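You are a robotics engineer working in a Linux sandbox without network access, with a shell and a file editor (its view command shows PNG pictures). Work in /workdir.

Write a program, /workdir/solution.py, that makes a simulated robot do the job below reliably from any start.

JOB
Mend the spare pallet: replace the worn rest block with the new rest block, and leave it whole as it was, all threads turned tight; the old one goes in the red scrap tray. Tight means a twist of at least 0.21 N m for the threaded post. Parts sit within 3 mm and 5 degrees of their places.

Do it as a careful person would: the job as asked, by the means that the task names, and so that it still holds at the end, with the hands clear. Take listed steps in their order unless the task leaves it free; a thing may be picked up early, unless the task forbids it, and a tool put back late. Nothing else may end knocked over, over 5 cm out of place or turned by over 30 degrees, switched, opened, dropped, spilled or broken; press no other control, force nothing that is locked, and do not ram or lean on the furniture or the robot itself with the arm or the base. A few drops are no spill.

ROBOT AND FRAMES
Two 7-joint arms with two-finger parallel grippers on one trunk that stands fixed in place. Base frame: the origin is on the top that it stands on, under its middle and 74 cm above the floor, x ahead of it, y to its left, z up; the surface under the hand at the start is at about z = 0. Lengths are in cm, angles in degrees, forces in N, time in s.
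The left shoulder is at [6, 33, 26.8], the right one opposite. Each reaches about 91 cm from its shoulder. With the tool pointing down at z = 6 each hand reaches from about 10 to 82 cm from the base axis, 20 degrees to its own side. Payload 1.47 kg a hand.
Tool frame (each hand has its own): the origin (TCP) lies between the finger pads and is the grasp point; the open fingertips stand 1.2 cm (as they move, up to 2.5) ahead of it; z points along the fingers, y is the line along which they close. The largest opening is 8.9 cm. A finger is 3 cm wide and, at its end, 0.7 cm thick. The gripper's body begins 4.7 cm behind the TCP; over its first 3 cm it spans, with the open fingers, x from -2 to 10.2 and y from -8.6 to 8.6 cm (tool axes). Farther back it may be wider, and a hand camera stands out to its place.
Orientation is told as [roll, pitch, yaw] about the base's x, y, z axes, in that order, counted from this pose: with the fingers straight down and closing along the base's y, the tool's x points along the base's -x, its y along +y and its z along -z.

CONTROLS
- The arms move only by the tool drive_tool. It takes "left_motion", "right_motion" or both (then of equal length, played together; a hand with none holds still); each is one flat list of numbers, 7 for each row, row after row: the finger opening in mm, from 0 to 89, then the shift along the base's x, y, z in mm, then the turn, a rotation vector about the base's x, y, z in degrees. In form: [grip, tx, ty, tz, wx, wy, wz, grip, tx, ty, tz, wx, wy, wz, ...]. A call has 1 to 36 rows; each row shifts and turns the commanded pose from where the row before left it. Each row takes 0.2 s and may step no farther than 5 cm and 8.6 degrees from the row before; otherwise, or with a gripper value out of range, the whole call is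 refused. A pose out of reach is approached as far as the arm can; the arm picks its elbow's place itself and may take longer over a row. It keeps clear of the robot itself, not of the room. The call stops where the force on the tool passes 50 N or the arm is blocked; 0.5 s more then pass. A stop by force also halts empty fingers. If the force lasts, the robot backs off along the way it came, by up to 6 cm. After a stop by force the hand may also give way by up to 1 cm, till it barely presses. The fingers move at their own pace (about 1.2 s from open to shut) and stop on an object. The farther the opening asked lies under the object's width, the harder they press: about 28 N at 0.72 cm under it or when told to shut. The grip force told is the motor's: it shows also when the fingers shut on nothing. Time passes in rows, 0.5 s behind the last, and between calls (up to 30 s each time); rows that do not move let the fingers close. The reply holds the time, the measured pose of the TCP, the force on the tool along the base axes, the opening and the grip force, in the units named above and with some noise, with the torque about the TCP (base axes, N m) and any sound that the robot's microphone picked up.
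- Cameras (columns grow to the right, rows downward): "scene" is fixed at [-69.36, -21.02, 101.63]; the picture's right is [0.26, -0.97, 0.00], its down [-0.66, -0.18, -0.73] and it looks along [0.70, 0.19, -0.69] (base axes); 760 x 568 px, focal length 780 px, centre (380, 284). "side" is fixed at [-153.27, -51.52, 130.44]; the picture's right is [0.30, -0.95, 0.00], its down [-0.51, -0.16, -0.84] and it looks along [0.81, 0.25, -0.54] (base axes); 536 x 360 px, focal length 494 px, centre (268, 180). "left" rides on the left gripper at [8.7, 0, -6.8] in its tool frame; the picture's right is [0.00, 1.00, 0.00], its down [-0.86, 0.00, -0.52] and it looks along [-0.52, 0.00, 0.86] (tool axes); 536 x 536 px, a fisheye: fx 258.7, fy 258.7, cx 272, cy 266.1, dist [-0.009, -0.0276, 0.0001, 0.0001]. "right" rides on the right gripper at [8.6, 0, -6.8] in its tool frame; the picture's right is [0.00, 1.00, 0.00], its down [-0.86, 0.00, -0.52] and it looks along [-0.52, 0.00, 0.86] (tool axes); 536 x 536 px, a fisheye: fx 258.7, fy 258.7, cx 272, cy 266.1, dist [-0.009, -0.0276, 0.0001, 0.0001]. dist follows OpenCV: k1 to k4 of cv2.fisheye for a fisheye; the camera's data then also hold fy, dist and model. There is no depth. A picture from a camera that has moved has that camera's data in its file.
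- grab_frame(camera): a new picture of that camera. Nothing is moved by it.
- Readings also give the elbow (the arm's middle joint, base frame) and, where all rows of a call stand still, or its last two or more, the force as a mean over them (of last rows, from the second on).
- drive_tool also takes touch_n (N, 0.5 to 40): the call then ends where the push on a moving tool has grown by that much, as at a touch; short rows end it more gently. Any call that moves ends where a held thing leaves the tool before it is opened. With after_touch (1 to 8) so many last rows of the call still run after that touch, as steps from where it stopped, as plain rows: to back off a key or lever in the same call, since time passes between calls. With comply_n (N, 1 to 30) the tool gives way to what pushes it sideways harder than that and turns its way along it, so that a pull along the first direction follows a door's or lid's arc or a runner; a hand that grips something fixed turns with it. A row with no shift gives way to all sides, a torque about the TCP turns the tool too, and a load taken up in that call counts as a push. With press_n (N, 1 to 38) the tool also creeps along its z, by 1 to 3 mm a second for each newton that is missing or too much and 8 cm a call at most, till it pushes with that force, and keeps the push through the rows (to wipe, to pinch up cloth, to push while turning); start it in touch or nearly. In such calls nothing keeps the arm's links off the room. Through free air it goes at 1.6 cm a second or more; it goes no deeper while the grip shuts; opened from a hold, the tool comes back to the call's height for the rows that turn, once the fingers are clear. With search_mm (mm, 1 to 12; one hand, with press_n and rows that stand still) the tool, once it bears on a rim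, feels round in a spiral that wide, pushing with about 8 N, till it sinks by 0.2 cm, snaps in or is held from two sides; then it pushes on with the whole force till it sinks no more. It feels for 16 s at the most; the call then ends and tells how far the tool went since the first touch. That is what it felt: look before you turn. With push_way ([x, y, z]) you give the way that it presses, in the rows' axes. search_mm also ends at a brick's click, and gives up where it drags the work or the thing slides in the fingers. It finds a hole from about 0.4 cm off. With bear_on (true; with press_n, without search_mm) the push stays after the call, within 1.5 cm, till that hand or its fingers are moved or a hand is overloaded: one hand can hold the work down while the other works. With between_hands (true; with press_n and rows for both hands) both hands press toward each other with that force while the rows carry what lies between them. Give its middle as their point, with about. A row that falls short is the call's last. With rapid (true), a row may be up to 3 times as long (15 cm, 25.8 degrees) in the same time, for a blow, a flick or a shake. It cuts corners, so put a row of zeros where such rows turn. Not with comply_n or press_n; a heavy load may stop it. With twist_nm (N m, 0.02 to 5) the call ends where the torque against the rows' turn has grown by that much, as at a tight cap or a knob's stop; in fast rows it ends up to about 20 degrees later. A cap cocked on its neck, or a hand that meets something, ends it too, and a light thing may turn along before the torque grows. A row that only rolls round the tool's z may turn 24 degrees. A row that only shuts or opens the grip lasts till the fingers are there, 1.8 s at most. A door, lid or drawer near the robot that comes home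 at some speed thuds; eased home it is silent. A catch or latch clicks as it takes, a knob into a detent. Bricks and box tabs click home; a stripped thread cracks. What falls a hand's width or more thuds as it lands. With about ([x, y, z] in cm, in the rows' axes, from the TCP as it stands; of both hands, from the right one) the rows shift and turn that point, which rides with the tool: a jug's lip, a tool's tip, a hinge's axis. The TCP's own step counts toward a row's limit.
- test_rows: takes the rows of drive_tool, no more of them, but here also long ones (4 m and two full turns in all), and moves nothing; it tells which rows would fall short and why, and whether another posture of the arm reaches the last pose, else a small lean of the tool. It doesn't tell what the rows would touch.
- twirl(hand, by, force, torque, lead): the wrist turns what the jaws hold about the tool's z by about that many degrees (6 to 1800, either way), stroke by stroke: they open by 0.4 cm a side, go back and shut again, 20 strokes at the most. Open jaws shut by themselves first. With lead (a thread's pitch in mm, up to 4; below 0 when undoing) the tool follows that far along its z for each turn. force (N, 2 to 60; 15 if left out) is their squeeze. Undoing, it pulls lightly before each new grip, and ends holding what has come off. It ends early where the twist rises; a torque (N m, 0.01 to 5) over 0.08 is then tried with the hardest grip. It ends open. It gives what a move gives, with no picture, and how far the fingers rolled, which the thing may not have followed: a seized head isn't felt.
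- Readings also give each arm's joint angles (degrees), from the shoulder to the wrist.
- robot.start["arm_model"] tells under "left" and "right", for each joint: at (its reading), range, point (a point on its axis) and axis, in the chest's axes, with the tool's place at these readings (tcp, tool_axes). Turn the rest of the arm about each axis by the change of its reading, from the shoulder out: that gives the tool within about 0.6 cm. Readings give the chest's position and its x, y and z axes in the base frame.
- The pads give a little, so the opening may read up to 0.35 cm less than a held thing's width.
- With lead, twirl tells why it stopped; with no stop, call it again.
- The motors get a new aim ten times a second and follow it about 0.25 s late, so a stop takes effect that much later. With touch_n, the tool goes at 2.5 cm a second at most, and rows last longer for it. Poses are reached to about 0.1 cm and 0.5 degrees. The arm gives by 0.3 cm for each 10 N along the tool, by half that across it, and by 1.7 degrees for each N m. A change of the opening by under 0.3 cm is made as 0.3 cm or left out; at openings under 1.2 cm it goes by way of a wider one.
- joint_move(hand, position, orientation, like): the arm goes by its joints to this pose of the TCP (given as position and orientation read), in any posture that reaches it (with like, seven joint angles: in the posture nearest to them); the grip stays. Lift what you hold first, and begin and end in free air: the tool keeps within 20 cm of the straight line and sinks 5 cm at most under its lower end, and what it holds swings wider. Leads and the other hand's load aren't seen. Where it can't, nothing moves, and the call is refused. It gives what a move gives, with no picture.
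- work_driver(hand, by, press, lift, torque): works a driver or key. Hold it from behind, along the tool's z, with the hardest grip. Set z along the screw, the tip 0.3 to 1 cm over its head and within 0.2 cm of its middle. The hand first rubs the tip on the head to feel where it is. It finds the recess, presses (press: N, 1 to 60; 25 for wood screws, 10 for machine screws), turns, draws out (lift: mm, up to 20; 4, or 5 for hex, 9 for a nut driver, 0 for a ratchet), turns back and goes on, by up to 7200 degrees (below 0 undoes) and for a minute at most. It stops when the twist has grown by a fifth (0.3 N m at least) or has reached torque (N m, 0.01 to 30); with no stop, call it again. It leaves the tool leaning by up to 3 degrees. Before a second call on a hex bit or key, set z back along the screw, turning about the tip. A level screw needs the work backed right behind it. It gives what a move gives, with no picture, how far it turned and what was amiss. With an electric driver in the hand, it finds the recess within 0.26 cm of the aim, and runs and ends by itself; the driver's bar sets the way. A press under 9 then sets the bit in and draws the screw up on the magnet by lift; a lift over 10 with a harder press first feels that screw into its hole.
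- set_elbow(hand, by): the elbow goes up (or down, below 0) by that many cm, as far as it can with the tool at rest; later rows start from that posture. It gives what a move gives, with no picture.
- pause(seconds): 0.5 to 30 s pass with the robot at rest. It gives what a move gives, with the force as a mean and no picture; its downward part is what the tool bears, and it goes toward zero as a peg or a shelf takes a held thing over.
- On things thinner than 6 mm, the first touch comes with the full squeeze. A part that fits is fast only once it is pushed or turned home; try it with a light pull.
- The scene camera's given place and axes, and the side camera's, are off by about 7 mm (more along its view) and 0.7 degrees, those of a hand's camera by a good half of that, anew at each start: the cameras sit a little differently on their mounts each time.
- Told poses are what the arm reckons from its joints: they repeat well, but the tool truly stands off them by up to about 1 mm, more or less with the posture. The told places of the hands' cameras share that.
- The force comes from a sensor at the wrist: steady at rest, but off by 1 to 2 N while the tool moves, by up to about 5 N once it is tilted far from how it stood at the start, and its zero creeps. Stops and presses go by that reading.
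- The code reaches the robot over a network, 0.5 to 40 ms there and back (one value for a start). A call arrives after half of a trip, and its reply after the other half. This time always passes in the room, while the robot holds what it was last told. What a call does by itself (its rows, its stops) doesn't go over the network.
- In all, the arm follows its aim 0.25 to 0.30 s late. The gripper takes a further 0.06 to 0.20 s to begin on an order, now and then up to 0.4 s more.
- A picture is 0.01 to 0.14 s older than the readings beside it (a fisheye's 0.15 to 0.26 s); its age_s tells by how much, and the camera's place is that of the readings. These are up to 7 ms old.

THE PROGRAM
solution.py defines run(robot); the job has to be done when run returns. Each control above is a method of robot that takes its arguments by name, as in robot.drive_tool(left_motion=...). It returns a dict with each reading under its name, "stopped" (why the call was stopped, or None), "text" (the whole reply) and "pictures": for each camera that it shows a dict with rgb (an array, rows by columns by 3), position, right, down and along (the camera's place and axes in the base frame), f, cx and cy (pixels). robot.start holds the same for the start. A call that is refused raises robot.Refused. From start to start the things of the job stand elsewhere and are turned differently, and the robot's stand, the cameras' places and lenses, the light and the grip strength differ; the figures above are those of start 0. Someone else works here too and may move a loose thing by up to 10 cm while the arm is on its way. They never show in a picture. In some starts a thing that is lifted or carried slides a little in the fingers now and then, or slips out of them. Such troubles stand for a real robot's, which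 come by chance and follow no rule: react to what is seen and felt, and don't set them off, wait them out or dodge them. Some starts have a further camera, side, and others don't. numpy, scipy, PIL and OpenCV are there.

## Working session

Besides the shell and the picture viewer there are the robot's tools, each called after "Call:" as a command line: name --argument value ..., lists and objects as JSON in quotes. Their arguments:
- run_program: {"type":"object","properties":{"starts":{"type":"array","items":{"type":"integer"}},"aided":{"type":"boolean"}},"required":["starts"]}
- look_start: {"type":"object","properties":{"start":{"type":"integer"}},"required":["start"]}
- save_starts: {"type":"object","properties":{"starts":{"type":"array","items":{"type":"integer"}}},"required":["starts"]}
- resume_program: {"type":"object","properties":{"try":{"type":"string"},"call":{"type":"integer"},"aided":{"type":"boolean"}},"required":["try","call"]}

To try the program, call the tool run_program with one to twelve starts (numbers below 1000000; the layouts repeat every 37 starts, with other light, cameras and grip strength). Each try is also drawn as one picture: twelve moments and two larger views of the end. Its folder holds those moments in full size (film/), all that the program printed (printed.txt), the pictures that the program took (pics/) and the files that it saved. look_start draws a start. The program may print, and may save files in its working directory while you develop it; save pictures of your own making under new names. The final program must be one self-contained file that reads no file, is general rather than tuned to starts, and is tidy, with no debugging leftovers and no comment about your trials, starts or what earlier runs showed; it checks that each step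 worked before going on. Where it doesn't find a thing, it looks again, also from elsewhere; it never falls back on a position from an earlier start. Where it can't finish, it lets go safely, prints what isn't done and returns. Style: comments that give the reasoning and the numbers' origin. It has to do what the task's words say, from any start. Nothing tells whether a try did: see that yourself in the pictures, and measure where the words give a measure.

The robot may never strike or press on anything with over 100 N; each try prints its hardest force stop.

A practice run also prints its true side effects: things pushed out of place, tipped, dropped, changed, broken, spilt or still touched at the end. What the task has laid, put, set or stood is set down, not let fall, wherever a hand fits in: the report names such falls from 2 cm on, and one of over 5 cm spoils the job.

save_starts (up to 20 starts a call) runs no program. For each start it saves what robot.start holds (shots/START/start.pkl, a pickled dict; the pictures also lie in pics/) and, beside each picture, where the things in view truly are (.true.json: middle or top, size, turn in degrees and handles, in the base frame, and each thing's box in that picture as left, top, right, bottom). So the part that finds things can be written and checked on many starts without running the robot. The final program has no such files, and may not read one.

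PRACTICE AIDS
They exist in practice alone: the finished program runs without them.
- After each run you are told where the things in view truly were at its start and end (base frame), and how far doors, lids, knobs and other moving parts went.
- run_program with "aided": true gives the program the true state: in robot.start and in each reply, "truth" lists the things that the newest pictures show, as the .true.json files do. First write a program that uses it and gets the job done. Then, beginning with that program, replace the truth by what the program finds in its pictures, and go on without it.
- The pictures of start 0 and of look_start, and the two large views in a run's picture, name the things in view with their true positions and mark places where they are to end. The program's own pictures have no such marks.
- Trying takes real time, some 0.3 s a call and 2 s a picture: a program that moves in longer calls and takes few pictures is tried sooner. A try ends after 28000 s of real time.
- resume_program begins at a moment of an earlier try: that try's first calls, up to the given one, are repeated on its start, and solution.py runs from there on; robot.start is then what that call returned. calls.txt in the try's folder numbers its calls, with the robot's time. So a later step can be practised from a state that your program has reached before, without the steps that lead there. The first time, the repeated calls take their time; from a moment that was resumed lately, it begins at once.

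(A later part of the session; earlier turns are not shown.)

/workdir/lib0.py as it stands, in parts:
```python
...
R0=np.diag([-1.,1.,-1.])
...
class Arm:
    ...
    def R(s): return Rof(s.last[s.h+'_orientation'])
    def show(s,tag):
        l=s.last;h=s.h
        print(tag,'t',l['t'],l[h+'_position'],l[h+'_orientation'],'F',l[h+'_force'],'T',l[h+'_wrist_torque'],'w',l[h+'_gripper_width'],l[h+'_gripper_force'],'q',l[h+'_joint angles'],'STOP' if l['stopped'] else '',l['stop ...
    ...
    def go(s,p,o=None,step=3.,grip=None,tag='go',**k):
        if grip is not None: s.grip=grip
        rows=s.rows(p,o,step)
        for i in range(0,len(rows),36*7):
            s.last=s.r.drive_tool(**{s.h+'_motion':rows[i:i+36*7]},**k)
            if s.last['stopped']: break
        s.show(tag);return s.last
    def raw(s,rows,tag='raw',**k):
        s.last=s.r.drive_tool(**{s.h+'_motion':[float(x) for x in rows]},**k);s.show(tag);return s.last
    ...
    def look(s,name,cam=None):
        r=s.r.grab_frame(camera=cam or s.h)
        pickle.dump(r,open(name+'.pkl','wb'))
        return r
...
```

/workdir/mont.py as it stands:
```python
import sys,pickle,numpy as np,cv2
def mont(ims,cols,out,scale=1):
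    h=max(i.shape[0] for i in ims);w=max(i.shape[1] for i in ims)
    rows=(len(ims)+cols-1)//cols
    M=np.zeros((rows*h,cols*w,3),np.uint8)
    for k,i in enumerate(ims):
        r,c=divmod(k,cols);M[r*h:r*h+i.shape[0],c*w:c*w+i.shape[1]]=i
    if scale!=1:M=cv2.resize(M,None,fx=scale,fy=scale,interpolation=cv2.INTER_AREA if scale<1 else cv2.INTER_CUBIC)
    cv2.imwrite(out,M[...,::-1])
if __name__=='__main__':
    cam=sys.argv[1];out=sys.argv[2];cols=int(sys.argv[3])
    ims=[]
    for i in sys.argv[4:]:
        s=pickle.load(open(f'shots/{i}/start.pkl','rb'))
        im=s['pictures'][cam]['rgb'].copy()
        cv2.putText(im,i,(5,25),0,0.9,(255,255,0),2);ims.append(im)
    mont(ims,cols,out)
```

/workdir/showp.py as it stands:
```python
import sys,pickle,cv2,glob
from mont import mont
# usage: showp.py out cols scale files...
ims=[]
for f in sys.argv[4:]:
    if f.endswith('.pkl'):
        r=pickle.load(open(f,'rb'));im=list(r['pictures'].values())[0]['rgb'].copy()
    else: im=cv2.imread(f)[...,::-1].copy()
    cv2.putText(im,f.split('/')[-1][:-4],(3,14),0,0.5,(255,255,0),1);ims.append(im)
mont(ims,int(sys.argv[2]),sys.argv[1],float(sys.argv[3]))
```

View /workdir/v/a.png

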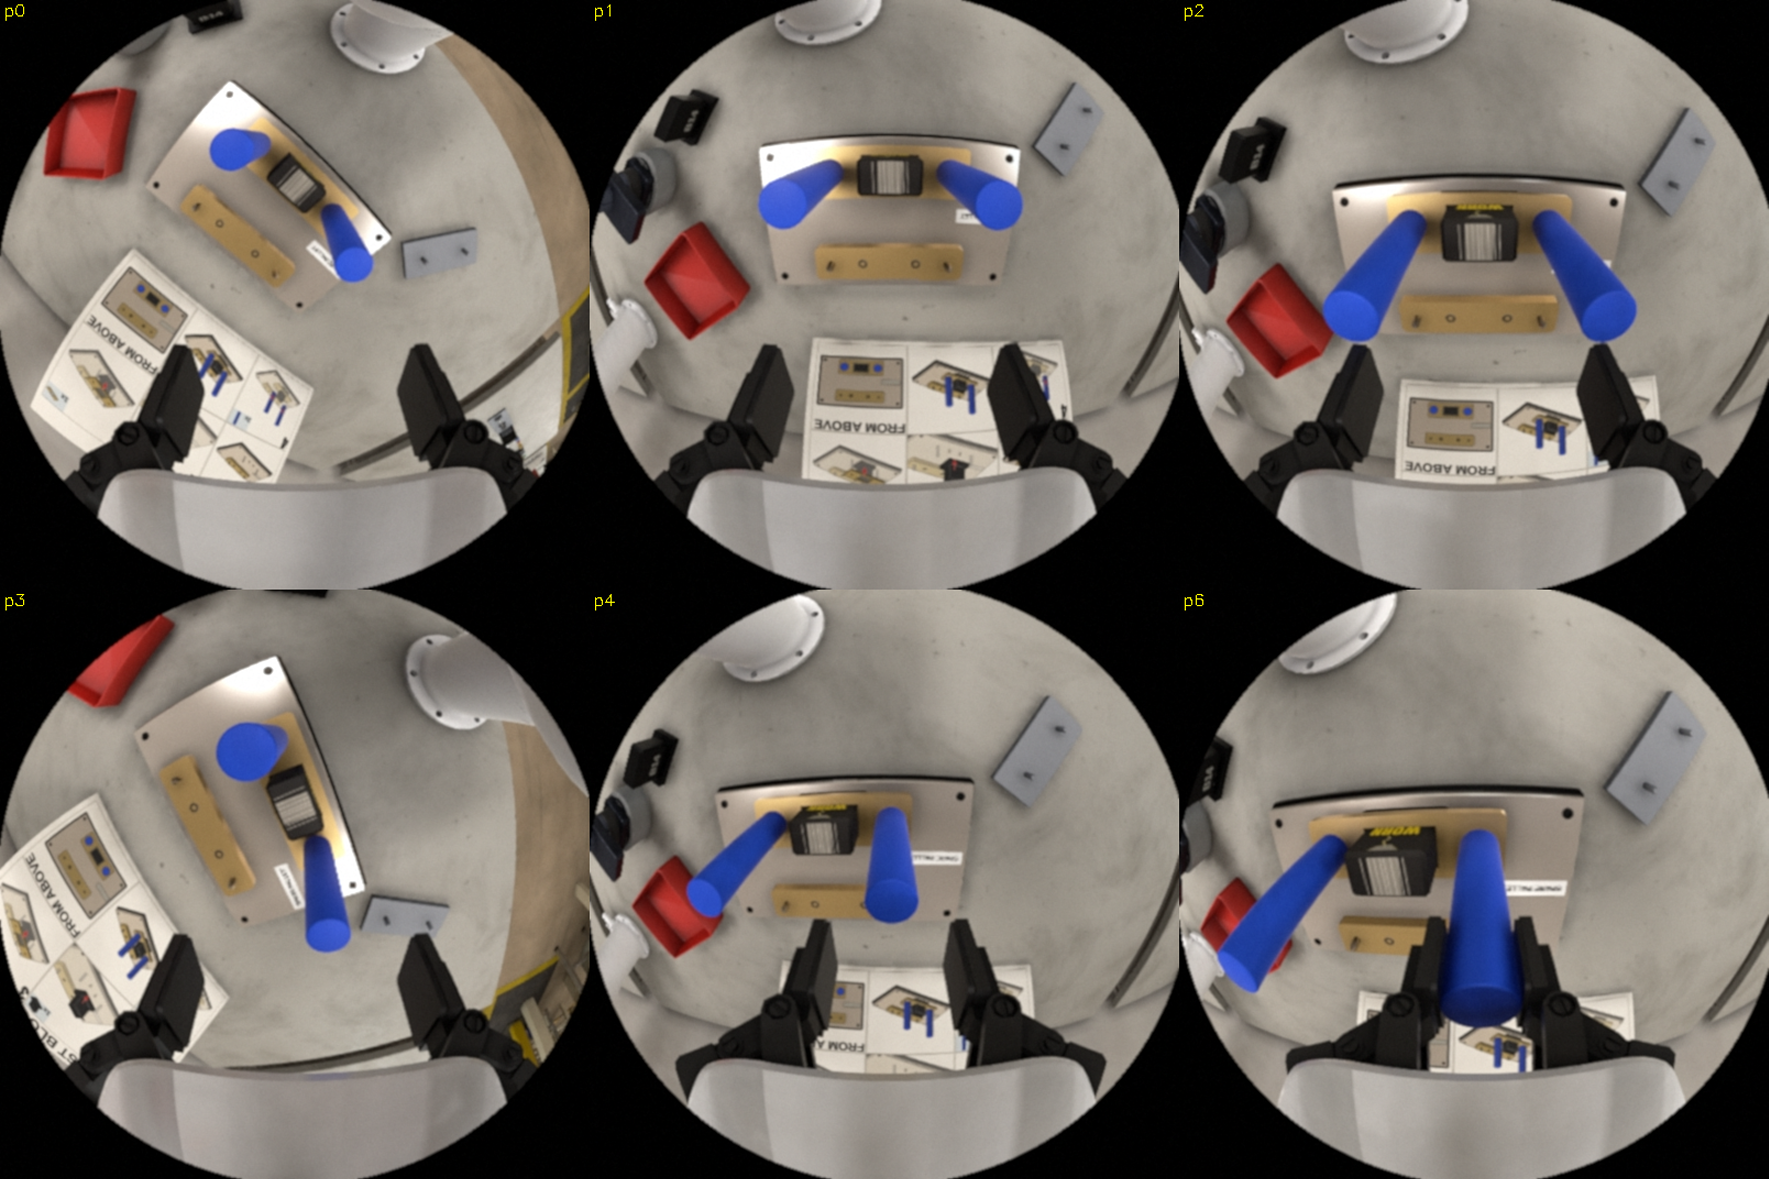

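```bash
cd /workdir; cat > probe.py <<'E'
def TT(r,n): return [t for t in r['truth'] if t['name']==n]
def short(r): print('   ',[l for l in r['text'].split('\n') if not l.startswith(('right_','chest','left_','t:'))])
def run(robot):
    r=robot.pause(seconds=0.5); robot.start=r
    a=Arm(robot,'left');a.grip=44
    for k in range(3):
        t=time.time()
        r=robot.twirl(hand='left',by=-1080,force=30,lead=-1.5);a.last=r;a.show('tw');short(r);print(time.time()-t)
        print(TT(a.look('q%d'%k),'threaded post'))
        if r['left_gripper_width']<3.2: break
    a.grip=20
    for k in range(4): a.raw([20,0,0,0,0,0,0],'zero')
    a.raw([20,0,0,10,0,0,0]*4,'up');print(TT(a.look('q3'),'threaded post'))
    r=robot.pause(seconds=1);print(r['left_mean force'])
    for k in range(3):
        a.raw([20,10,0,0,0,0,0]*2,'x+');a.raw([20,-10,0,0,0,0,0]*2,'x-')
    a.go([37.3,44.5,24],[0,0,-45]);a.look('q4');a.look('q4s','scene')
E
cat lib0.py probe.py > solution.py
```

```text
(no output)
```

Call:
resume_program --try "003_start2" --call 30 --aided true

```text
start 2: the program ran to its end; ended at 182 s after 21 calls; force stops 0; side effects: sp post is still touched; picture: runs/004_start2/film.png
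truly, at the start (base frame, cm): new rest block middle [1.7, 11.8, 3.3], turned 100.0 degrees; keeper plate middle [27.0, 22.5, 4.1], turned -135.0 degrees; threaded post middle [31.3, 26.7, 11.5], turned -135.0 degrees; threaded post middle [22.8, 18.2, 11.5], turned -135.0 degrees; worn rest block middle [27.0, 22.5, 5.7], turned -135.0 degrees; red scrap tray top [16.0, -8.1, 0.4], turned -106.0 degrees; post stand middle [37.3, 44.5, 1.5], turned -166.0 degrees; spare pallet middle [30.7, 18.8, 3.0], turned -135.0 degrees
truly, at the end (base frame, cm): new rest block middle [1.7, 11.8, 3.3], turned 100.0 degrees; keeper plate middle [27.0, 22.5, 4.1], turned -135.0 degrees; threaded post middle [37.2, 44.6, 18.5], turned 45.0 degrees; threaded post middle [22.8, 18.2, 11.5], turned -135.0 degrees; worn rest block middle [27.0, 22.5, 5.7], turned -135.0 degrees; red scrap tray top [16.0, -8.1, 0.4], turned -106.0 degrees; post stand middle [37.3, 44.5, 1.5], turned -166.0 degrees; spare pallet middle [30.7, 18.8, 3.0], turned -135.0 degrees
opped: it has come off its thread and is still held']
18.998167514801025
[{'name': 'threaded post', 'centre': [31.3, 26.8, 12.5], 'size': [3.0, 3.0, 13.7], 'yaw': 95.0, 'tilt': 1, 'foot_top_z': [5.7, 19.4]}, {'name': 'threaded post', 'centre': [22.8, 18.2, 11.5], 'size': [3.0, 3.0, 13.7], 'yaw': -135.0, 'tilt': 0, 'foot_top_z': [4.7, 18.4]}]
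zero t 168.7 [31.41, 26.81, 18.04] [-0.2, 0.2, 5.1] F [-0.1, 0.0, -0.9] T [0.01, -0.01, 0.01] w 2.97 27.6 q [-33.5, -54.3, 41.7, 157.2, 34.8, 72.6, 167.2]  
zero t 169.5 [31.41, 26.81, 18.05] [-0.2, 0.2, 5.1] F [-0.1, 0.0, -0.8] T [-0.01, -0.01, 0.0] w 2.97 28.0 q [-33.5, -54.3, 41.7, 157.2, 34.8, 72.6, 167.2]  
zero t 170.2 [31.41, 26.81, 18.05] [-0.2, 0.2, 5.1] F [-0.1, 0.1, -0.9] T [-0.02, -0.01, 0.0] w 2.97 27.4 q [-33.5, -54.3, 41.7, 157.2, 34.8, 72.6, 167.2]  
zero t 171.0 [31.41, 26.81, 18.05] [-0.2, 0.2, 5.1] F [0.0, 0.0, -0.9] T [-0.01, -0.01, 0.01] w 2.97 28.0 q [-33.5, -54.3, 41.7, 157.2, 34.8, 72.6, 167.2]  
up t 172.3 [31.38, 26.82, 22.13] [-0.2, 0.2, 5.1] F [0.0, -0.2, -1.3] T [0.03, 0.01, 0.0] w 2.97 28.1 q [-37.4, -57.8, 39.3, 151.6, 33.1, 81.1, 165.4]  
[{'name': 'threaded post', 'centre': [31.3, 26.8, 16.6], 'size': [3.0, 3.0, 13.7], 'yaw': 95.0, 'tilt': 1, 'foot_top_z': [9.7, 23.5]}, {'name': 'threaded post', 'centre': [22.8, 18.2, 11.5], 'size': [3.0, 3.0, 13.7], 'yaw': -135.0, 'tilt': 0, 'foot_top_z': [4.7, 18.4]}]
[0.07, -0.21, -1.2]
x+ t 174.8 [33.43, 26.84, 22.13] [-0.2, 0.2, 5.1] F [-0.1, -0.4, -0.7] T [0.06, -0.02, 0.01] w 2.97 27.7 q [-40.0, -53.2, 41.7, 149.0, 33.2, 78.4, 165.5]  
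x- t 175.8 [31.4, 26.79, 22.08] [-0.2, 0.2, 5.0] F [0.3, -0.6, -0.9] T [0.09, 0.04, 0.01] w 2.97 28.0 q [-37.2, -57.6, 39.4, 151.7, 33.1, 80.9, 165.5]  
x+ t 176.7 [33.41, 26.76, 22.1] [-0.2, 0.2, 5.1] F [-0.4, -0.6, -0.6] T [0.08, -0.06, 0.0] w 2.97 27.6 q [-39.9, -53.2, 41.8, 148.9, 33.2, 78.4, 165.7]  
x- t 177.7 [31.37, 26.83, 22.06] [-0.2, 0.1, 5.0] F [-0.3, -0.3, -1.3] T [0.05, -0.05, 0.01] w 2.97 28.4 q [-37.1, -57.7, 39.3, 151.8, 33.0, 80.9, 165.5]  
x+ t 178.7 [33.4, 26.82, 22.07] [-0.2, 0.2, 5.1] F [0.0, -0.1, -1.0] T [0.02, -0.01, 0.01] w 2.97 27.5 q [-39.8, -53.2, 41.6, 149.0, 33.1, 78.3, 165.7]  
x- t 179.7 [31.42, 26.78, 22.02] [-0.2, 0.2, 5.1] F [-0.1, -0.3, -1.2] T [0.05, 0.0, 0.0] w 2.97 28.1 q [-37.1, -57.4, 39.3, 151.7, 33.0, 80.7, 165.7]  
go t 181.7 [37.25, 44.58, 24.05] [-0.2, -0.1, -45.0] F [-0.3, -0.2, -1.0] T [0.02, -0.05, 0.0] w 2.97 27.6 q [-42.8, -28.9, 19.4, 140.4, 10.1, 67.7, 105.4]
```

```bash
cd /workdir; head -8 runs/004_start2/printed.txt | cut -c1-500;  python3 showp.py v/a.png 2 1.5 runs/004_start2/q{0,3,4,4s}.pkl
```

```text
tw t 150.0 [31.23, 26.71, 17.55] [-0.3, 0.4, 5.1] F [0.0, -0.1, 0.8] T [0.02, 0.0, 0.01] w 4.49 0.0 q [-34.4, -55.3, 43.2, 157.8, 36.3, 72.9, 166.3]  
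    ['fingers rolled: -770.0', 'strokes: 5']
88.5708167552948
[{'name': 'threaded post', 'centre': [31.2, 26.8, 12.0], 'size': [3.0, 3.0, 13.7], 'yaw': -85.0, 'tilt': 0, 'foot_top_z': [5.2, 18.9]}, {'name': 'threaded post', 'centre': [22.8, 18.2, 11.5], 'size': [3.0, 3.0, 13.7], 'yaw': -135.0, 'tilt': 0, 'foot_top_z': [4.7, 18.4]}]
tw t 168.0 [31.41, 26.81, 18.05] [-0.2, 0.2, 5.1] F [0.0, 0.1, -0.9] T [-0.01, 0.0, 0.01] w 2.97 28.0 q [-33.5, -54.3, 41.7, 157.2, 34.8, 72.6, 167.2] STOP it has come off its thread and is still held
    ['fingers rolled: -180.0', 'strokes: 2', 'stopped: it has come off its thread and is still held']
18.998167514801025
[{'name': 'threaded post', 'centre': [31.3, 26.8, 12.5], 'size': [3.0, 3.0, 13.7], 'yaw': 95.0, 'tilt': 1, 'foot_top_z': [5.7, 19.4]}, {'name': 'threaded post', 'centre': [22.8, 18.2, 11.5], 'size': [3.0, 3.0, 13.7], 'yaw': -135.0, 'tilt': 0, 'foot_top_z': [4.7, 18.4]}]
```

View /workdir/v/a.png

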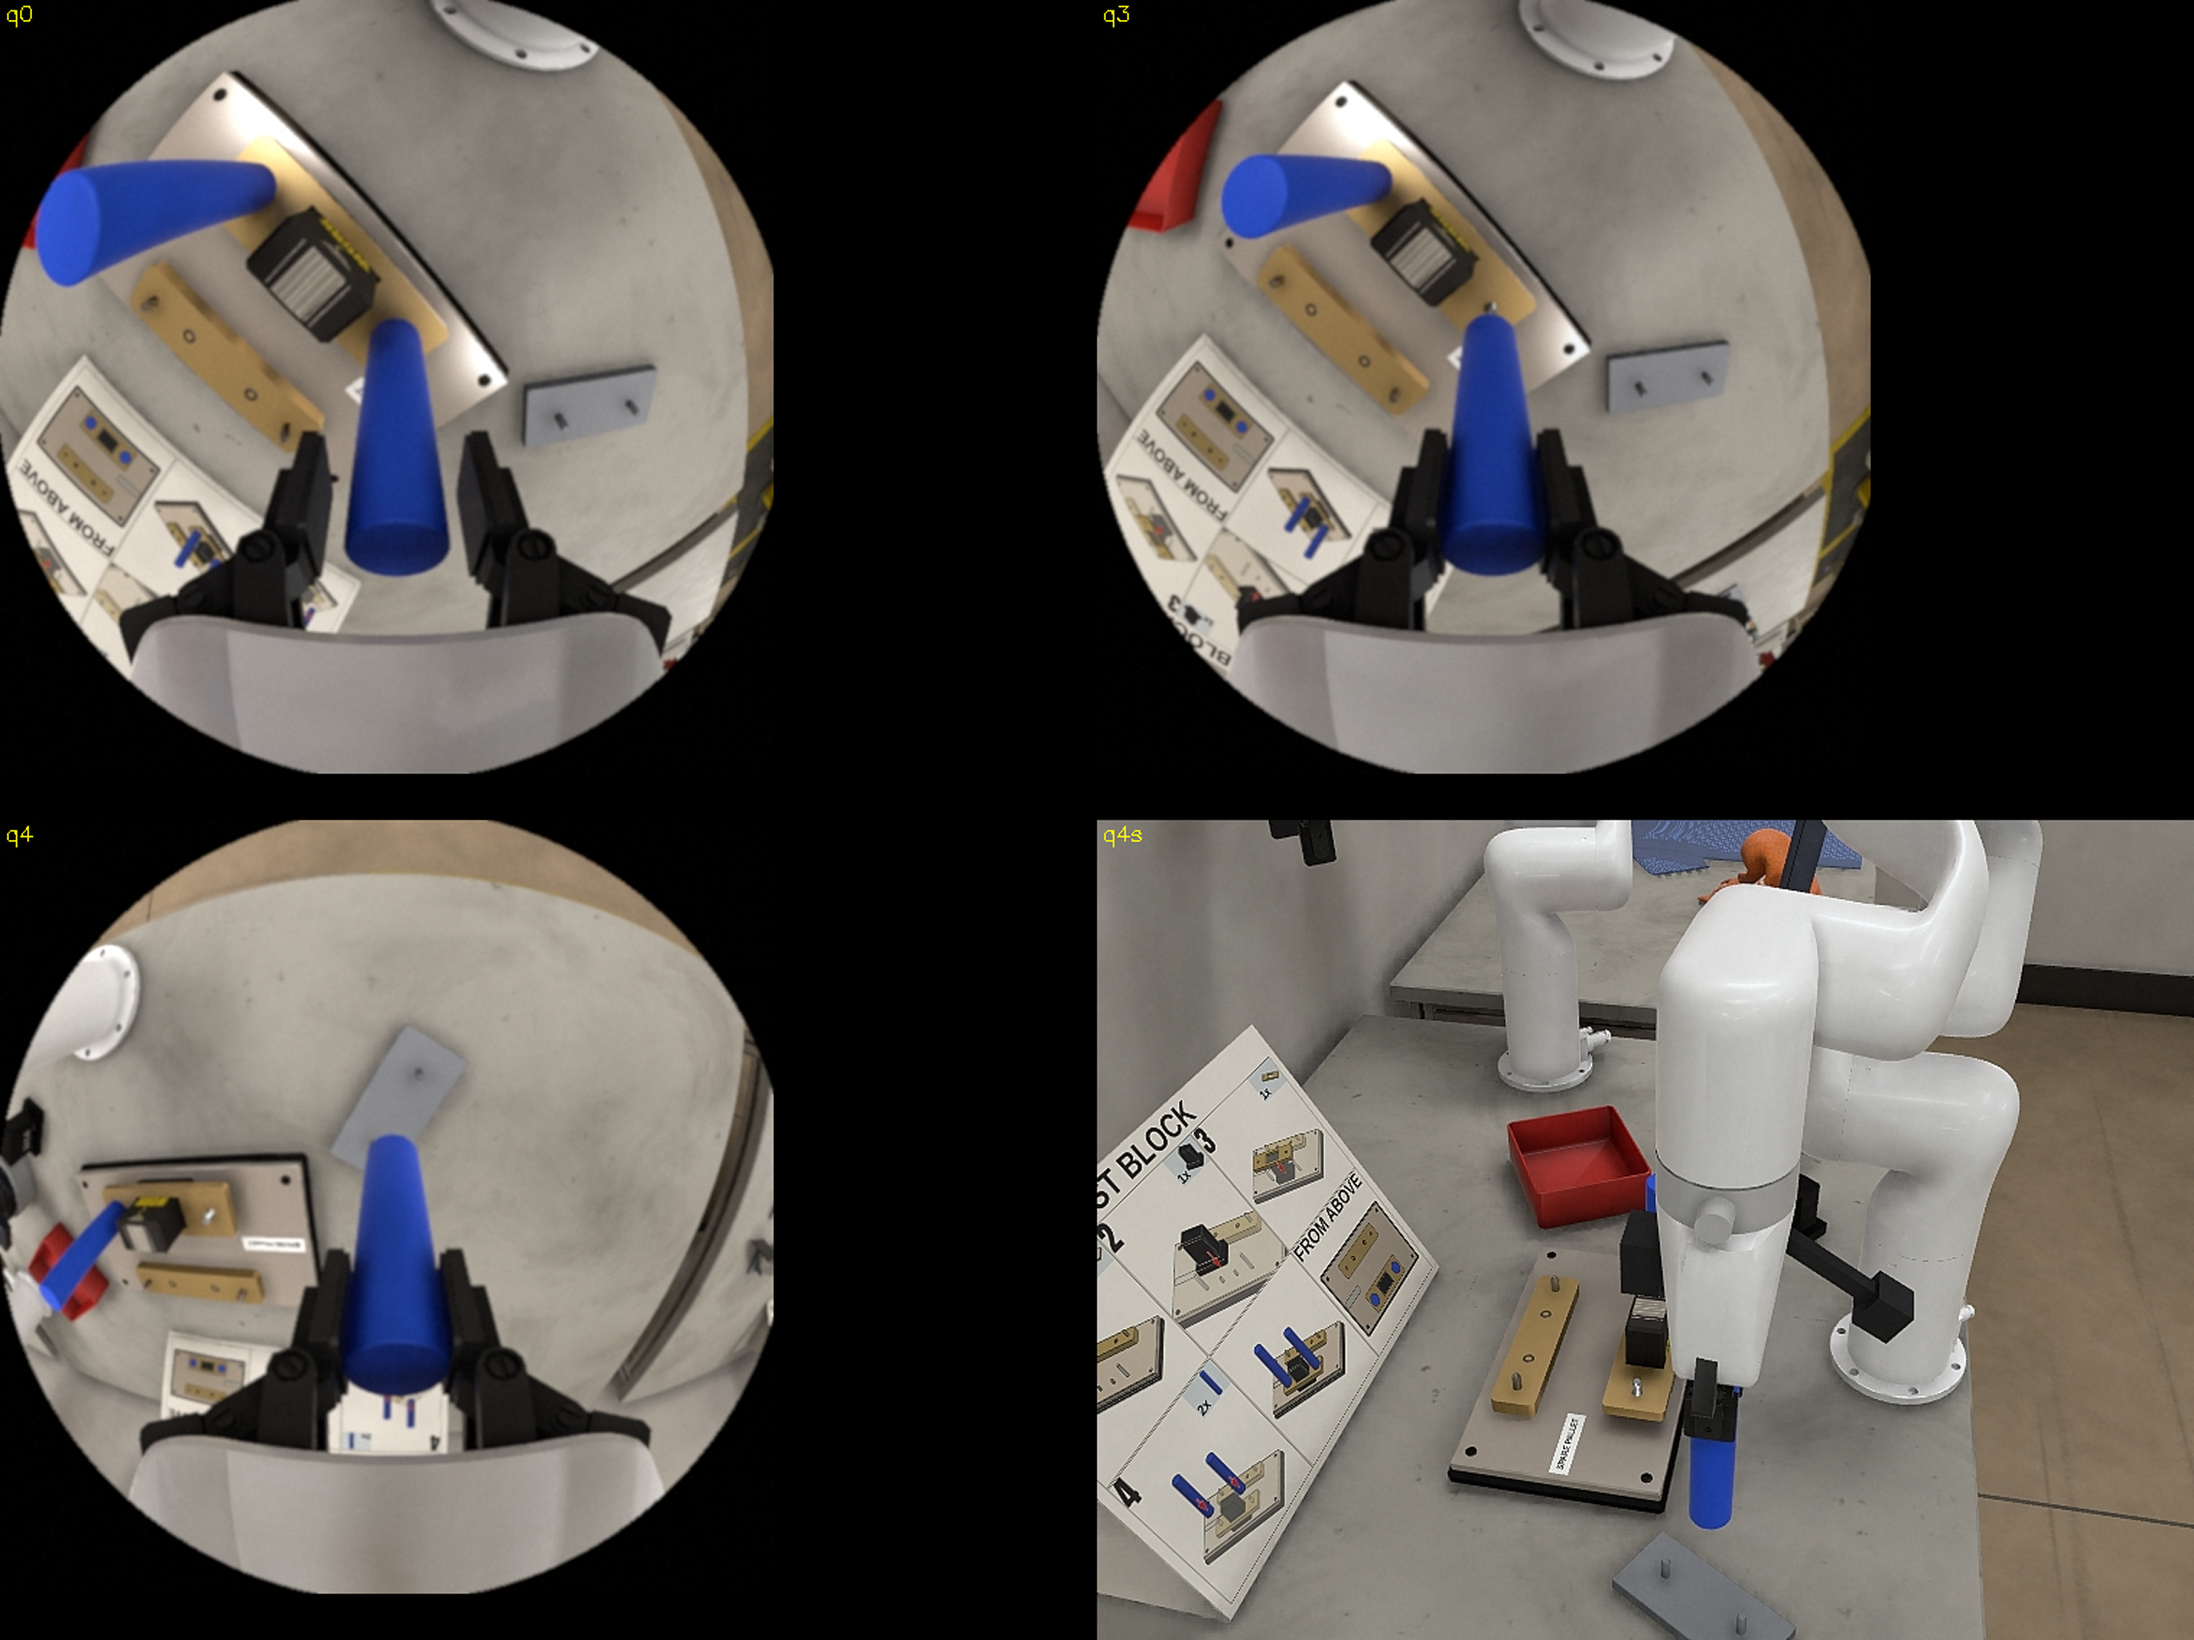

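```bash
cd /workdir; cat > cam.py <<'E'
import numpy as np,cv2,pickle
from scipy.spatial.transform import Rotation as Rot
class Cam:
    def __init__(s,pic,corr=None):
        s.rgb=pic['rgb'];s.f=pic['f'];s.fy=pic.get('fy',s.f);s.cx=pic['cx'];s.cy=pic['cy']
        s.k=np.array(pic['dist']) if 'dist' in pic else None
        A=np.array([pic['right'],pic['down'],pic['along']],float).T
        u,_,vt=np.linalg.svd(A);s.R0=u@vt;s.p0=np.array(pic['position'],float)
        s.set(corr)
    def set(s,c):
        c=np.zeros(6) if c is None else c
        s.p=s.p0+s.R0@c[:3];s.R=s.R0@Rot.from_rotvec(np.radians(c[3:6])).as_matrix();return s
    def project(s,P):
        q=(np.asarray(P,float)-s.p)@s.R
        if s.k is None: return np.stack([s.cx+s.f*q[...,0]/q[...,2],s.cy+s.fy*q[...,1]/q[...,2]],-1)
        r=np.hypot(q[...,0],q[...,1])+1e-12;t=np.arctan2(r,q[...,2]);t2=t*t;k=s.k
        d=t*(1+t2*(k[0]+t2*(k[1]+t2*(k[2]+t2*k[3]))))/r
        return np.stack([s.cx+s.f*q[...,0]*d,s.cy+s.fy*q[...,1]*d],-1)
    def ray(s,uv):
        uv=np.asarray(uv,float);x=(uv[...,0]-s.cx)/s.f;y=(uv[...,1]-s.cy)/s.fy
        if s.k is None: d=np.stack([x,y,np.ones_like(x)],-1)
        else:
            rd=np.hypot(x,y)+1e-12;t=rd.copy();k=s.k
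            for _ in range(12):
                t2=t*t;t=rd/(1+t2*(k[0]+t2*(k[1]+t2*(k[2]+t2*k[3]))))
            d=np.stack([np.sin(t)*x/rd,np.sin(t)*y/rd,np.cos(t)],-1)
        d=d@s.R.T;return d/np.linalg.norm(d,axis=-1,keepdims=True)
    def onplane(s,uv,z):
        d=s.ray(uv);return s.p+d*((z-s.p[2])/d[...,2])[...,None]
    def ortho(s,c,yaw,z,w,h,res):
        a=np.radians(yaw);ex=np.array([np.cos(a),np.sin(a),0]);ey=np.array([-np.sin(a),np.cos(a),0])
        X,Y=np.meshgrid(np.arange(-w/2,w/2+1e-6,res),-np.arange(-h/2,h/2+1e-6,res))
        P=np.array([c[0],c[1],z])+X[...,None]*ex+Y[...,None]*ey
        uv=s.project(P).astype(np.float32)
        return cv2.remap(s.rgb,uv[...,0],uv[...,1],cv2.INTER_CUBIC)
def load(f,corr=None):
    r=pickle.load(open(f,'rb'));return Cam(list(r['pictures'].values())[0],corr)
def grid(im,w,h,res):
    im=im.copy()
    for x in range(-int(w/2),int(w/2)+1):
        u=int(round((x+w/2)/res));cv2.line(im,(u,0),(u,8 if x%5 else 16),(255,0,0),1)
    for y in range(-int(h/2),int(h/2)+1):
        v=int(round((h/2-y)/res));cv2.line(im,(0,v),(8 if y%5 else 16,v),(255,0,0),1)
    return im
E
cat > t1.py <<'E'
from cam import *
from scipy.optimize import least_squares
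fs=['runs/003_start2/p%d.pkl'%i for i in (0,1,2,3,4,5)]+['runs/004_start2/q%s.pkl'%i for i in (0,3,4)]
cams=[load(f) for f in fs]
a=np.radians(-135);ex=np.array([np.cos(a),np.sin(a),0]);ey=np.array([-np.sin(a),np.cos(a),0])
C=np.array([30.7,18.8,2.4])
obs=[]
for i,c in enumerate(cams):
    g=cv2.GaussianBlur(c.rgb.astype(np.float32).mean(2),(0,0),0.7)
    bh=cv2.morphologyEx(g,cv2.MORPH_CLOSE,cv2.getStructuringElement(2,(15,15)))
    rel=1-g/(bh+1)
    n,lab,st,cen=cv2.connectedComponentsWithStats((rel>0.45).astype(np.uint8))
    for j,(sx,sy) in enumerate([(1,1),(1,-1),(-1,1),(-1,-1)]):
        uv=c.project(C+ex*13.5*sx+ey*7.75*sy)
        k=[k for k in range(1,n) if 8<st[k,4]<120 and np.linalg.norm(cen[k]-uv)<12 and max(st[k,2:4])<14]
        if len(k)==1:
            m=cv2.dilate((lab==k[0]).astype(np.uint8),np.ones((3,3)))>0
            w=np.clip(rel-0.15,0,1)*m;yy,xx=np.nonzero(m);p=np.array([(w[m]*xx).sum(),(w[m]*yy).sum()])/w.sum()
            obs.append((i,sx,sy,p));
def res(x):
    out=[];a=np.radians(x[8]);ex=np.array([np.cos(a),np.sin(a),0]);ey=np.array([-np.sin(a),np.cos(a),0])
    for i,sx,sy,p in obs:
        out+=list(cams[i].set(x[:6]).project(np.array([x[6],x[7],2.4])+ex*x[9]*sx+ey*x[10]*sy)-p)
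    return np.array(out)
r=least_squares(res,[0]*6+[30.7,18.8,-135,13.5,7.75],loss='soft_l1',f_scale=0.3)
print(len(obs),r.x.round(3),np.abs(r.fun).mean());print(np.sqrt(np.diag(np.linalg.inv(r.jac.T@r.jac)))*0.2)
for o,f in zip(obs,r.fun.reshape(-1,2)):print(o[:3],f.round(2),end='; ')
np.save('corr2.npy',r.x[:6])
from mont import mont
ims=[grid(cams[1].set(r.x[:6]).ortho(r.x[6:8],r.x[8],z,34,22,0.04),34,22,0.04) for z in (2.4,4.0)]
ims+=[grid(cams[k].set(r.x[:6]).ortho([37.3,44.5],-76,1.0,34,22,0.04),34,22,0.04) for k in (5,7)]
mont(ims,2,'v/a.png')
E
python3 t1.py
```

```text
28 [-1.87000e-01 -3.20000e-02 -3.62000e-01 -2.07000e-01  3.20000e-01
 -4.07000e-01  3.06820e+01  1.85930e+01 -1.34522e+02  1.32610e+01
  7.51400e+00] 0.6057793596054231
[0.05808915 0.04993842 0.04110829 0.0874574  0.10686159 0.07117956
 0.01817675 0.02071057 0.08503127 0.01818363 0.01319838]
(0, 1, 1) [1.77 0.23]; (0, -1, 1) [1.33 0.79]; (0, -1, -1) [1.77 1.38]; (1, 1, 1) [ 0.16 -0.14]; (1, 1, -1) [-0.34 -0.59]; (1, -1, 1) [-0.19 -0.34]; (1, -1, -1) [-0.02 -0.54]; (2, 1, -1) [-0.13  1.93]; (2, -1, -1) [0.26 2.49]; (3, 1, 1) [-0.26 -0.06]; (3, 1, -1) [-0.19 -0.33]; (3, -1, 1) [-0.15 -0.24]; (3, -1, -1) [-0.06 -0.2 ]; (4, 1, 1) [0.05 0.94]; (4, 1, -1) [-0.93  0.84]; (4, -1, 1) [-0.34 -0.32]; (4, -1, -1) [-0.94 -0.63]; (5, 1, 1) [0.26 0.07]; (5, 1, -1) [-0.   -0.31]; (5, -1, -1) [0.31 0.14]; (6, 1, -1) [ 0.25 -0.27]; (6, -1, 1) [-1.22 -0.41]; (6, -1, -1) [-0.35 -0.05]; (7, 1, 1) [ 0.3  -0.02]; (7, 1, -1) [0.52 0.12]; (7, -1, 1) [2.11 5.63]; (7, -1, -1) [-0.39  0.22]; (8, -1, -1) [0.06 0.01]; 
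```

View /workdir/v/a.png

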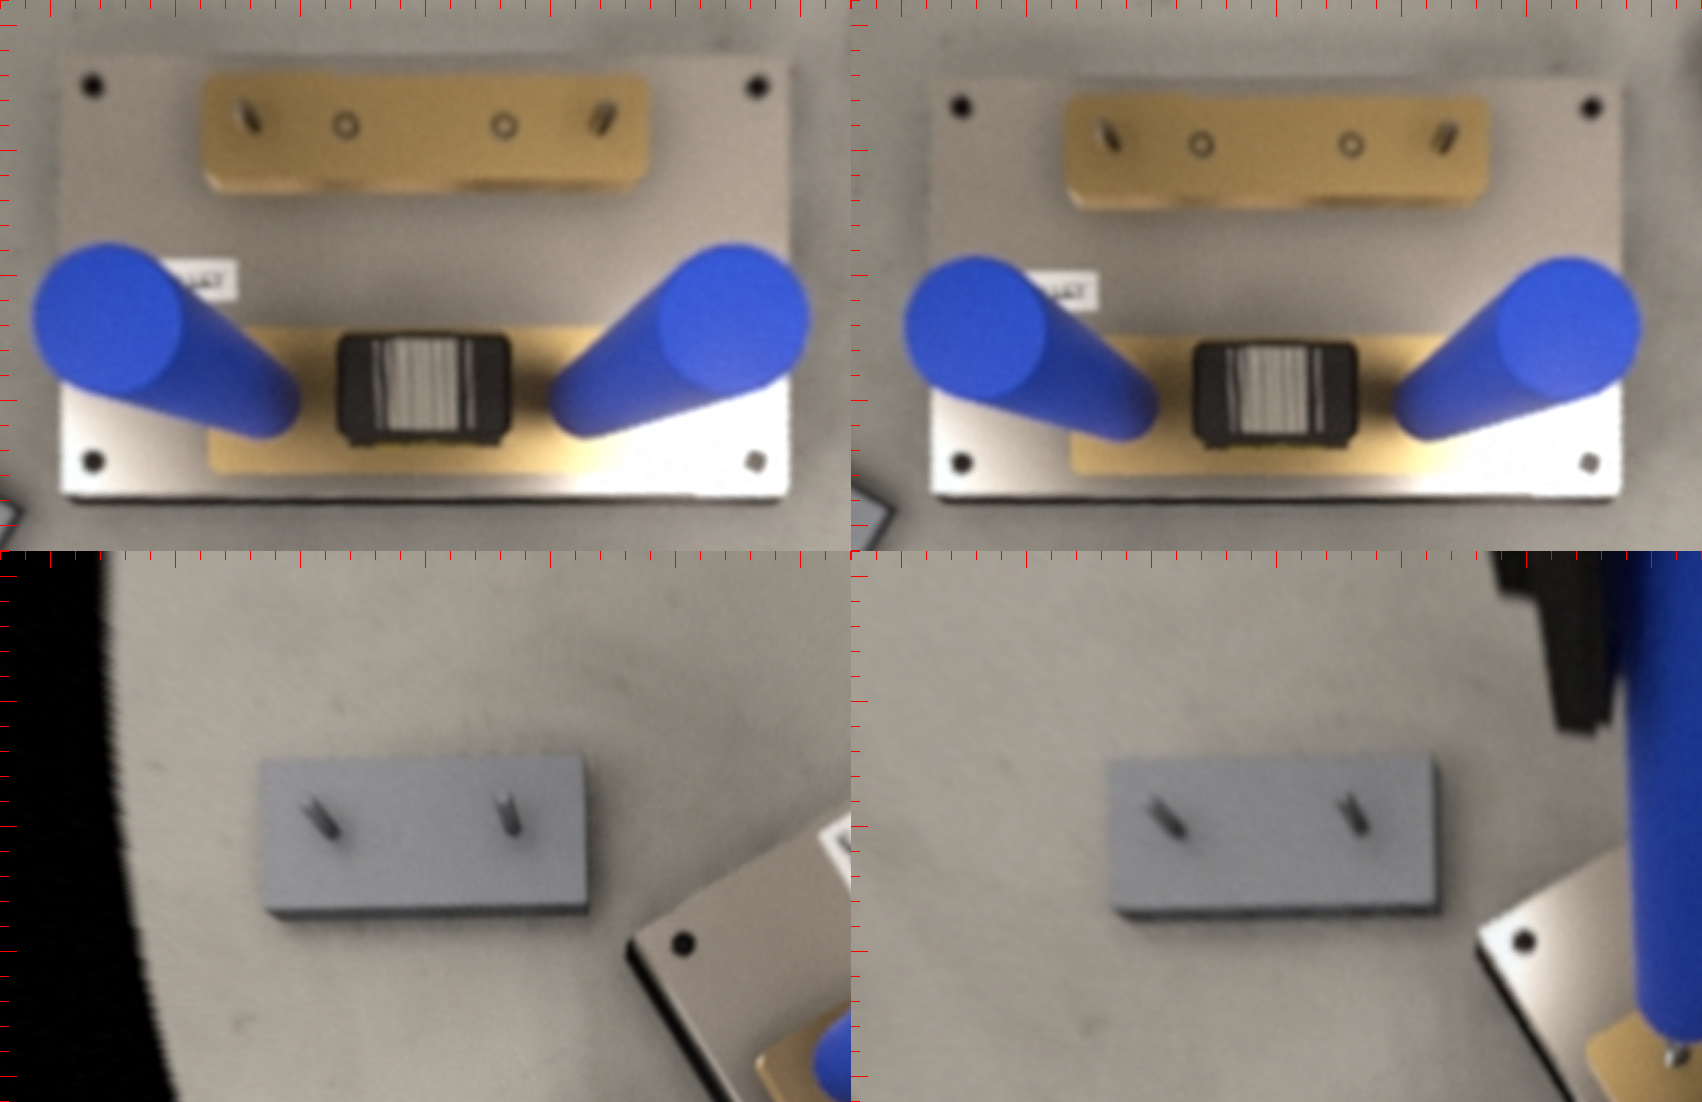

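```bash
cd /workdir; cat > layouts.py <<'E'
import json,glob,pickle
L={}
for i in range(37):
    th={}
    for f in glob.glob(f'shots/{i}/pics/*.true.json'):
        for t in json.load(open(f))['things']:
            c=t.get('centre',t.get('top'))
            th[t['name']]=(c[0],c[1],t['yaw'])
    L[i]=th
if __name__=='__main__':
    print('BL=',{i:L[i]['new rest block'] for i in L if L[i]['worn rest block'][1]>0})
    print('ST=',{i:L[i]['post stand'] for i in L if L[i]['worn rest block'][1]<0 and 'post stand' in L[i]})
    print('BR=',{i:L[i]['new rest block'] for i in L if L[i]['worn rest block'][1]<0})
E
python3 layouts.py > lay.txt
cat > probe.py <<'E'
import re
def brief(r,h):
    t=r['text']
    if 'fall short' not in t: return 'OK'
    m=re.findall(r'row (\d+): (.*?); short by ([\d.]+) cm and ([\d.]+)',t)
    return 'r%s %s %s/%s %s'%(m[0][0],m[0][1].split()[-1],m[0][2],m[0][3],'OTHER' if 'another posture' in t else ('lean' if 'turned by' in t else 'none')) if m else t
def wrap(a): return (a+180)%360-180
def run(robot):
    a=Arm(robot,'left');b=Arm(robot,'right')
    a.go([38,45,32],[0,0,0],grip=55);b.go([30,-10,34],[0,0,45],grip=55);b.go([25,3,32],[0,0,100])
    b.look('s0','scene')
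    t=time.time()
    for i,(x,y,yaw) in BL.items():
        out=[]
        for k in (0,180):
            d=wrap(yaw+k-100)
            dp=(np.array([x,y,22])-b.p)*10
            rows=[55,0,0,0,0,0,d]+[55,*dp,0,0,0]+[55,0,0,-165,0,0,0]
            r=robot.test_rows(right_motion=[float(v) for v in rows]);out.append('%d: %s'%(100+d,brief(r,'right')))
        print('R',i,(x,y,yaw),out)
    print(time.time()-t,r['text'])
    b.go([32,-33,34],[0,0,45])
    a.go([30,20,32],[0,0,-60])
    for like in ([60,-50,0,125,0,80,80],):
        try:
            a.last=robot.joint_move(hand='left',position=[22,8,28],orientation=[0,0,-120],like=like);a.show('jm')
        except robot.Refused as e: print(e)
    b.look('s1','scene')
    for i,(x,y,yaw) in BL.items():
        out=[]
        for k in (0,180):
            d=wrap(yaw+k+180)-60
            dp=(np.array([x,y,22])-a.p)*10
            rows=[55,0,0,0,0,0,d]+[55,*dp,0,0,0]+[55,0,0,-165,0,0,0]
            r=robot.test_rows(left_motion=[float(v) for v in rows]);out.append('%d: %s'%(-120+d,brief(r,'left')))
        print('L',i,(x,y,yaw),out)
E
cat lib0.py lay.txt probe.py > solution.py
```

```text
(no output)
```

Call:
run_program --starts '[2]' --aided true

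```text
start 2: the program ran to its end; ended at 13 s after 96 calls; force stops 0; side effects: none; picture: runs/005_start2/film.png
truly, at the start (base frame, cm): new rest block middle [1.7, 11.8, 3.3], turned 100.0 degrees; keeper plate middle [27.0, 22.5, 4.1], turned -135.0 degrees; threaded post middle [31.3, 26.7, 11.5], turned -135.0 degrees; threaded post middle [22.8, 18.2, 11.5], turned -135.0 degrees; worn rest block middle [27.0, 22.5, 5.7], turned -135.0 degrees; red scrap tray top [16.0, -8.1, 0.4], turned -106.0 degrees; post stand middle [37.3, 44.5, 1.5], turned -166.0 degrees; spare pallet middle [30.7, 18.8, 3.0], turned -135.0 degrees
truly, at the end (base frame, cm): new rest block middle [1.7, 11.8, 3.3], turned 100.0 degrees; keeper plate middle [27.0, 22.5, 4.1], turned -135.0 degrees; threaded post middle [31.3, 26.7, 11.5], turned -135.0 degrees; threaded post middle [22.8, 18.2, 11.5], turned -135.0 degrees; worn rest block middle [27.0, 22.5, 5.7], turned -135.0 degrees; red scrap tray top [16.0, -8.1, 0.4], turned -106.0 degrees; spare pallet middle [30.7, 18.8, 3.0], turned -135.0 degrees; scrap tray middle [16.0, -8.1, 2.5], turned -106.0 degrees; leaflet middle [58.0, 4.4, 13.3], turned -137.0 degrees
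OTHER']
R 31 (9.8, 9.7, 164.0) ['164: r1 shoulder) 0.1/52.0 OTHER', '-16: OK']
R 33 (5.1, 12.3, 163.0) ['163: r1 shoulder) 0.0/51.0 OTHER', '-17: OK']
R 34 (21.0, 2.9, -168.0) ['192: r1 shoulder) 0.1/79.0 OTHER', '12: OK']
R 36 (11.0, 8.9, -113.0) ['247: r1 shoulder) 0.1/135.0 OTHER', '67: r3 shoulder) 6.0/0.0 OTHER']
19.191650867462158 right hand would fall short: row 3 (row 3: joint 1 at its end (1 is at the shoulder); short by 6.0 cm and 0.0 degrees; another posture of the arm reaches the last pose)
go t 8.5 [27.33, -10.03, 33.03] [0.2, -0.8, 80.4] F [-0.4, 0.5, -0.1] T [-0.06, -0.04, 0.0] w 5.47 0.1 q [133.6, -67.6, -44.6, 125.4, -43.2, 107.5, -164.0] STOP stopped in row 7 (right hand): the arm was blocked (forearm on something outside); the commanded pose is now the measured one
go t 10.9 [29.96, 19.91, 32.01] [0.2, -0.1, -60.1] F [0.1, -0.3, 0.0] T [0.03, 0.02, 0.0] w 5.47 0.0 q [-15.4, -48.9, 28.2, 135.5, 20.8, 89.7, 123.8]  
jm t 12.6 [22.01, 7.96, 27.94] [0.0, 0.0, -120.2] F [0.2, -0.1, 0.3] T [0.0, 0.04, 0.0] w 5.47 0.1 q [33.8, -38.2, 18.2, 140.0, 11.4, 77.1, 105.5]  
L 0 (3.9, 13.3, -126.0) ['-126: OK', '-306: OK']
L 1 (10.3, 16.8, 101.0) ['-259: OK', '-79: r3 body 15.5/0.0 lean']
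L 2 (1.7, 11.8, 100.0) ['-260: OK', '-80: r3 body 4.0/0.0 OTHER']
L 3 (12.5, 11.2, 59.0) ['-301: OK', '-121: OK']
L 4 (9.6, 21.2, -133.0) ['-133: r2 body 1.2/0.0 lean', '-313: r3 body 11.1/0.0 lean']
L 6 (11.6, 20.7, 130.0) ['-230: r3 shoulder) 5.0/0.0 OTHER', '-50: r2 body 4.2/0.0 lean']
L 9 (0.5, 16.1, -3.0) ['-3: r2 body 9.6/0.0 OTHER', '-183: OK']
L 11 (13.5, 12.6, 92.0) ['-268: OK', '-88: OK']
L 12 (7.9, 19.1, -44.0) ['-44: r2 body 5.9/0.0 OTHER', '-224: r3 shoulder) 4.2/0.0 OTHER']
L 15 (11.0, 4.5, 48.0) ['-312: OK', '-132: OK']
L 17 (7.9, 12.4, 85.0) ['-275: OK', '-95: OK']
L 18 (3.9, 10.9, -8.0) ['-8: r2 shoulder) 2.9/0.0 OTHER', '-188: OK']
L 21 (1.6, 11.4, -48.0) ['-48: r3 body 6.6/0.0 OTHER', '-228: OK']
L 22 (9.0, 14.6, -37.0) ['-37: r2 body 3.0/0.0 OTHER', '-217: OK']
L 23 (3.9, 17.4, 94.0) ['-266: r3 shoulder) 1.7/0.0 OTHER', '-86: r2 body 2.1/0.0 lean']
L 25 (3.7, 14.0, 16.0) ['-344: OK', '-164: OK']
L 26 (9.3, 9.4, 1.0) ['-359: OK', '-179: OK']
L 29 (5.6, 14.9, -106.0) ['-106: r3 shoulder) 4.2/0.0 OTHER', '-286: OK']
L 31 (9.8, 9.7, 164.0) ['-196: OK', '-16: r3 shoulder) 10.4/0.0 OTHER']
L 33 (5.1, 12.3, 163.0) ['-197: OK', '-17: r2 body 1.6/0.0 OTHER']
L 34 (21.0, 2.9, -168.0) ['-168: OK', '-348: OK']
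L 36 (11.0, 8.9, -113.0) ['-113: OK', '-293: OK']
```

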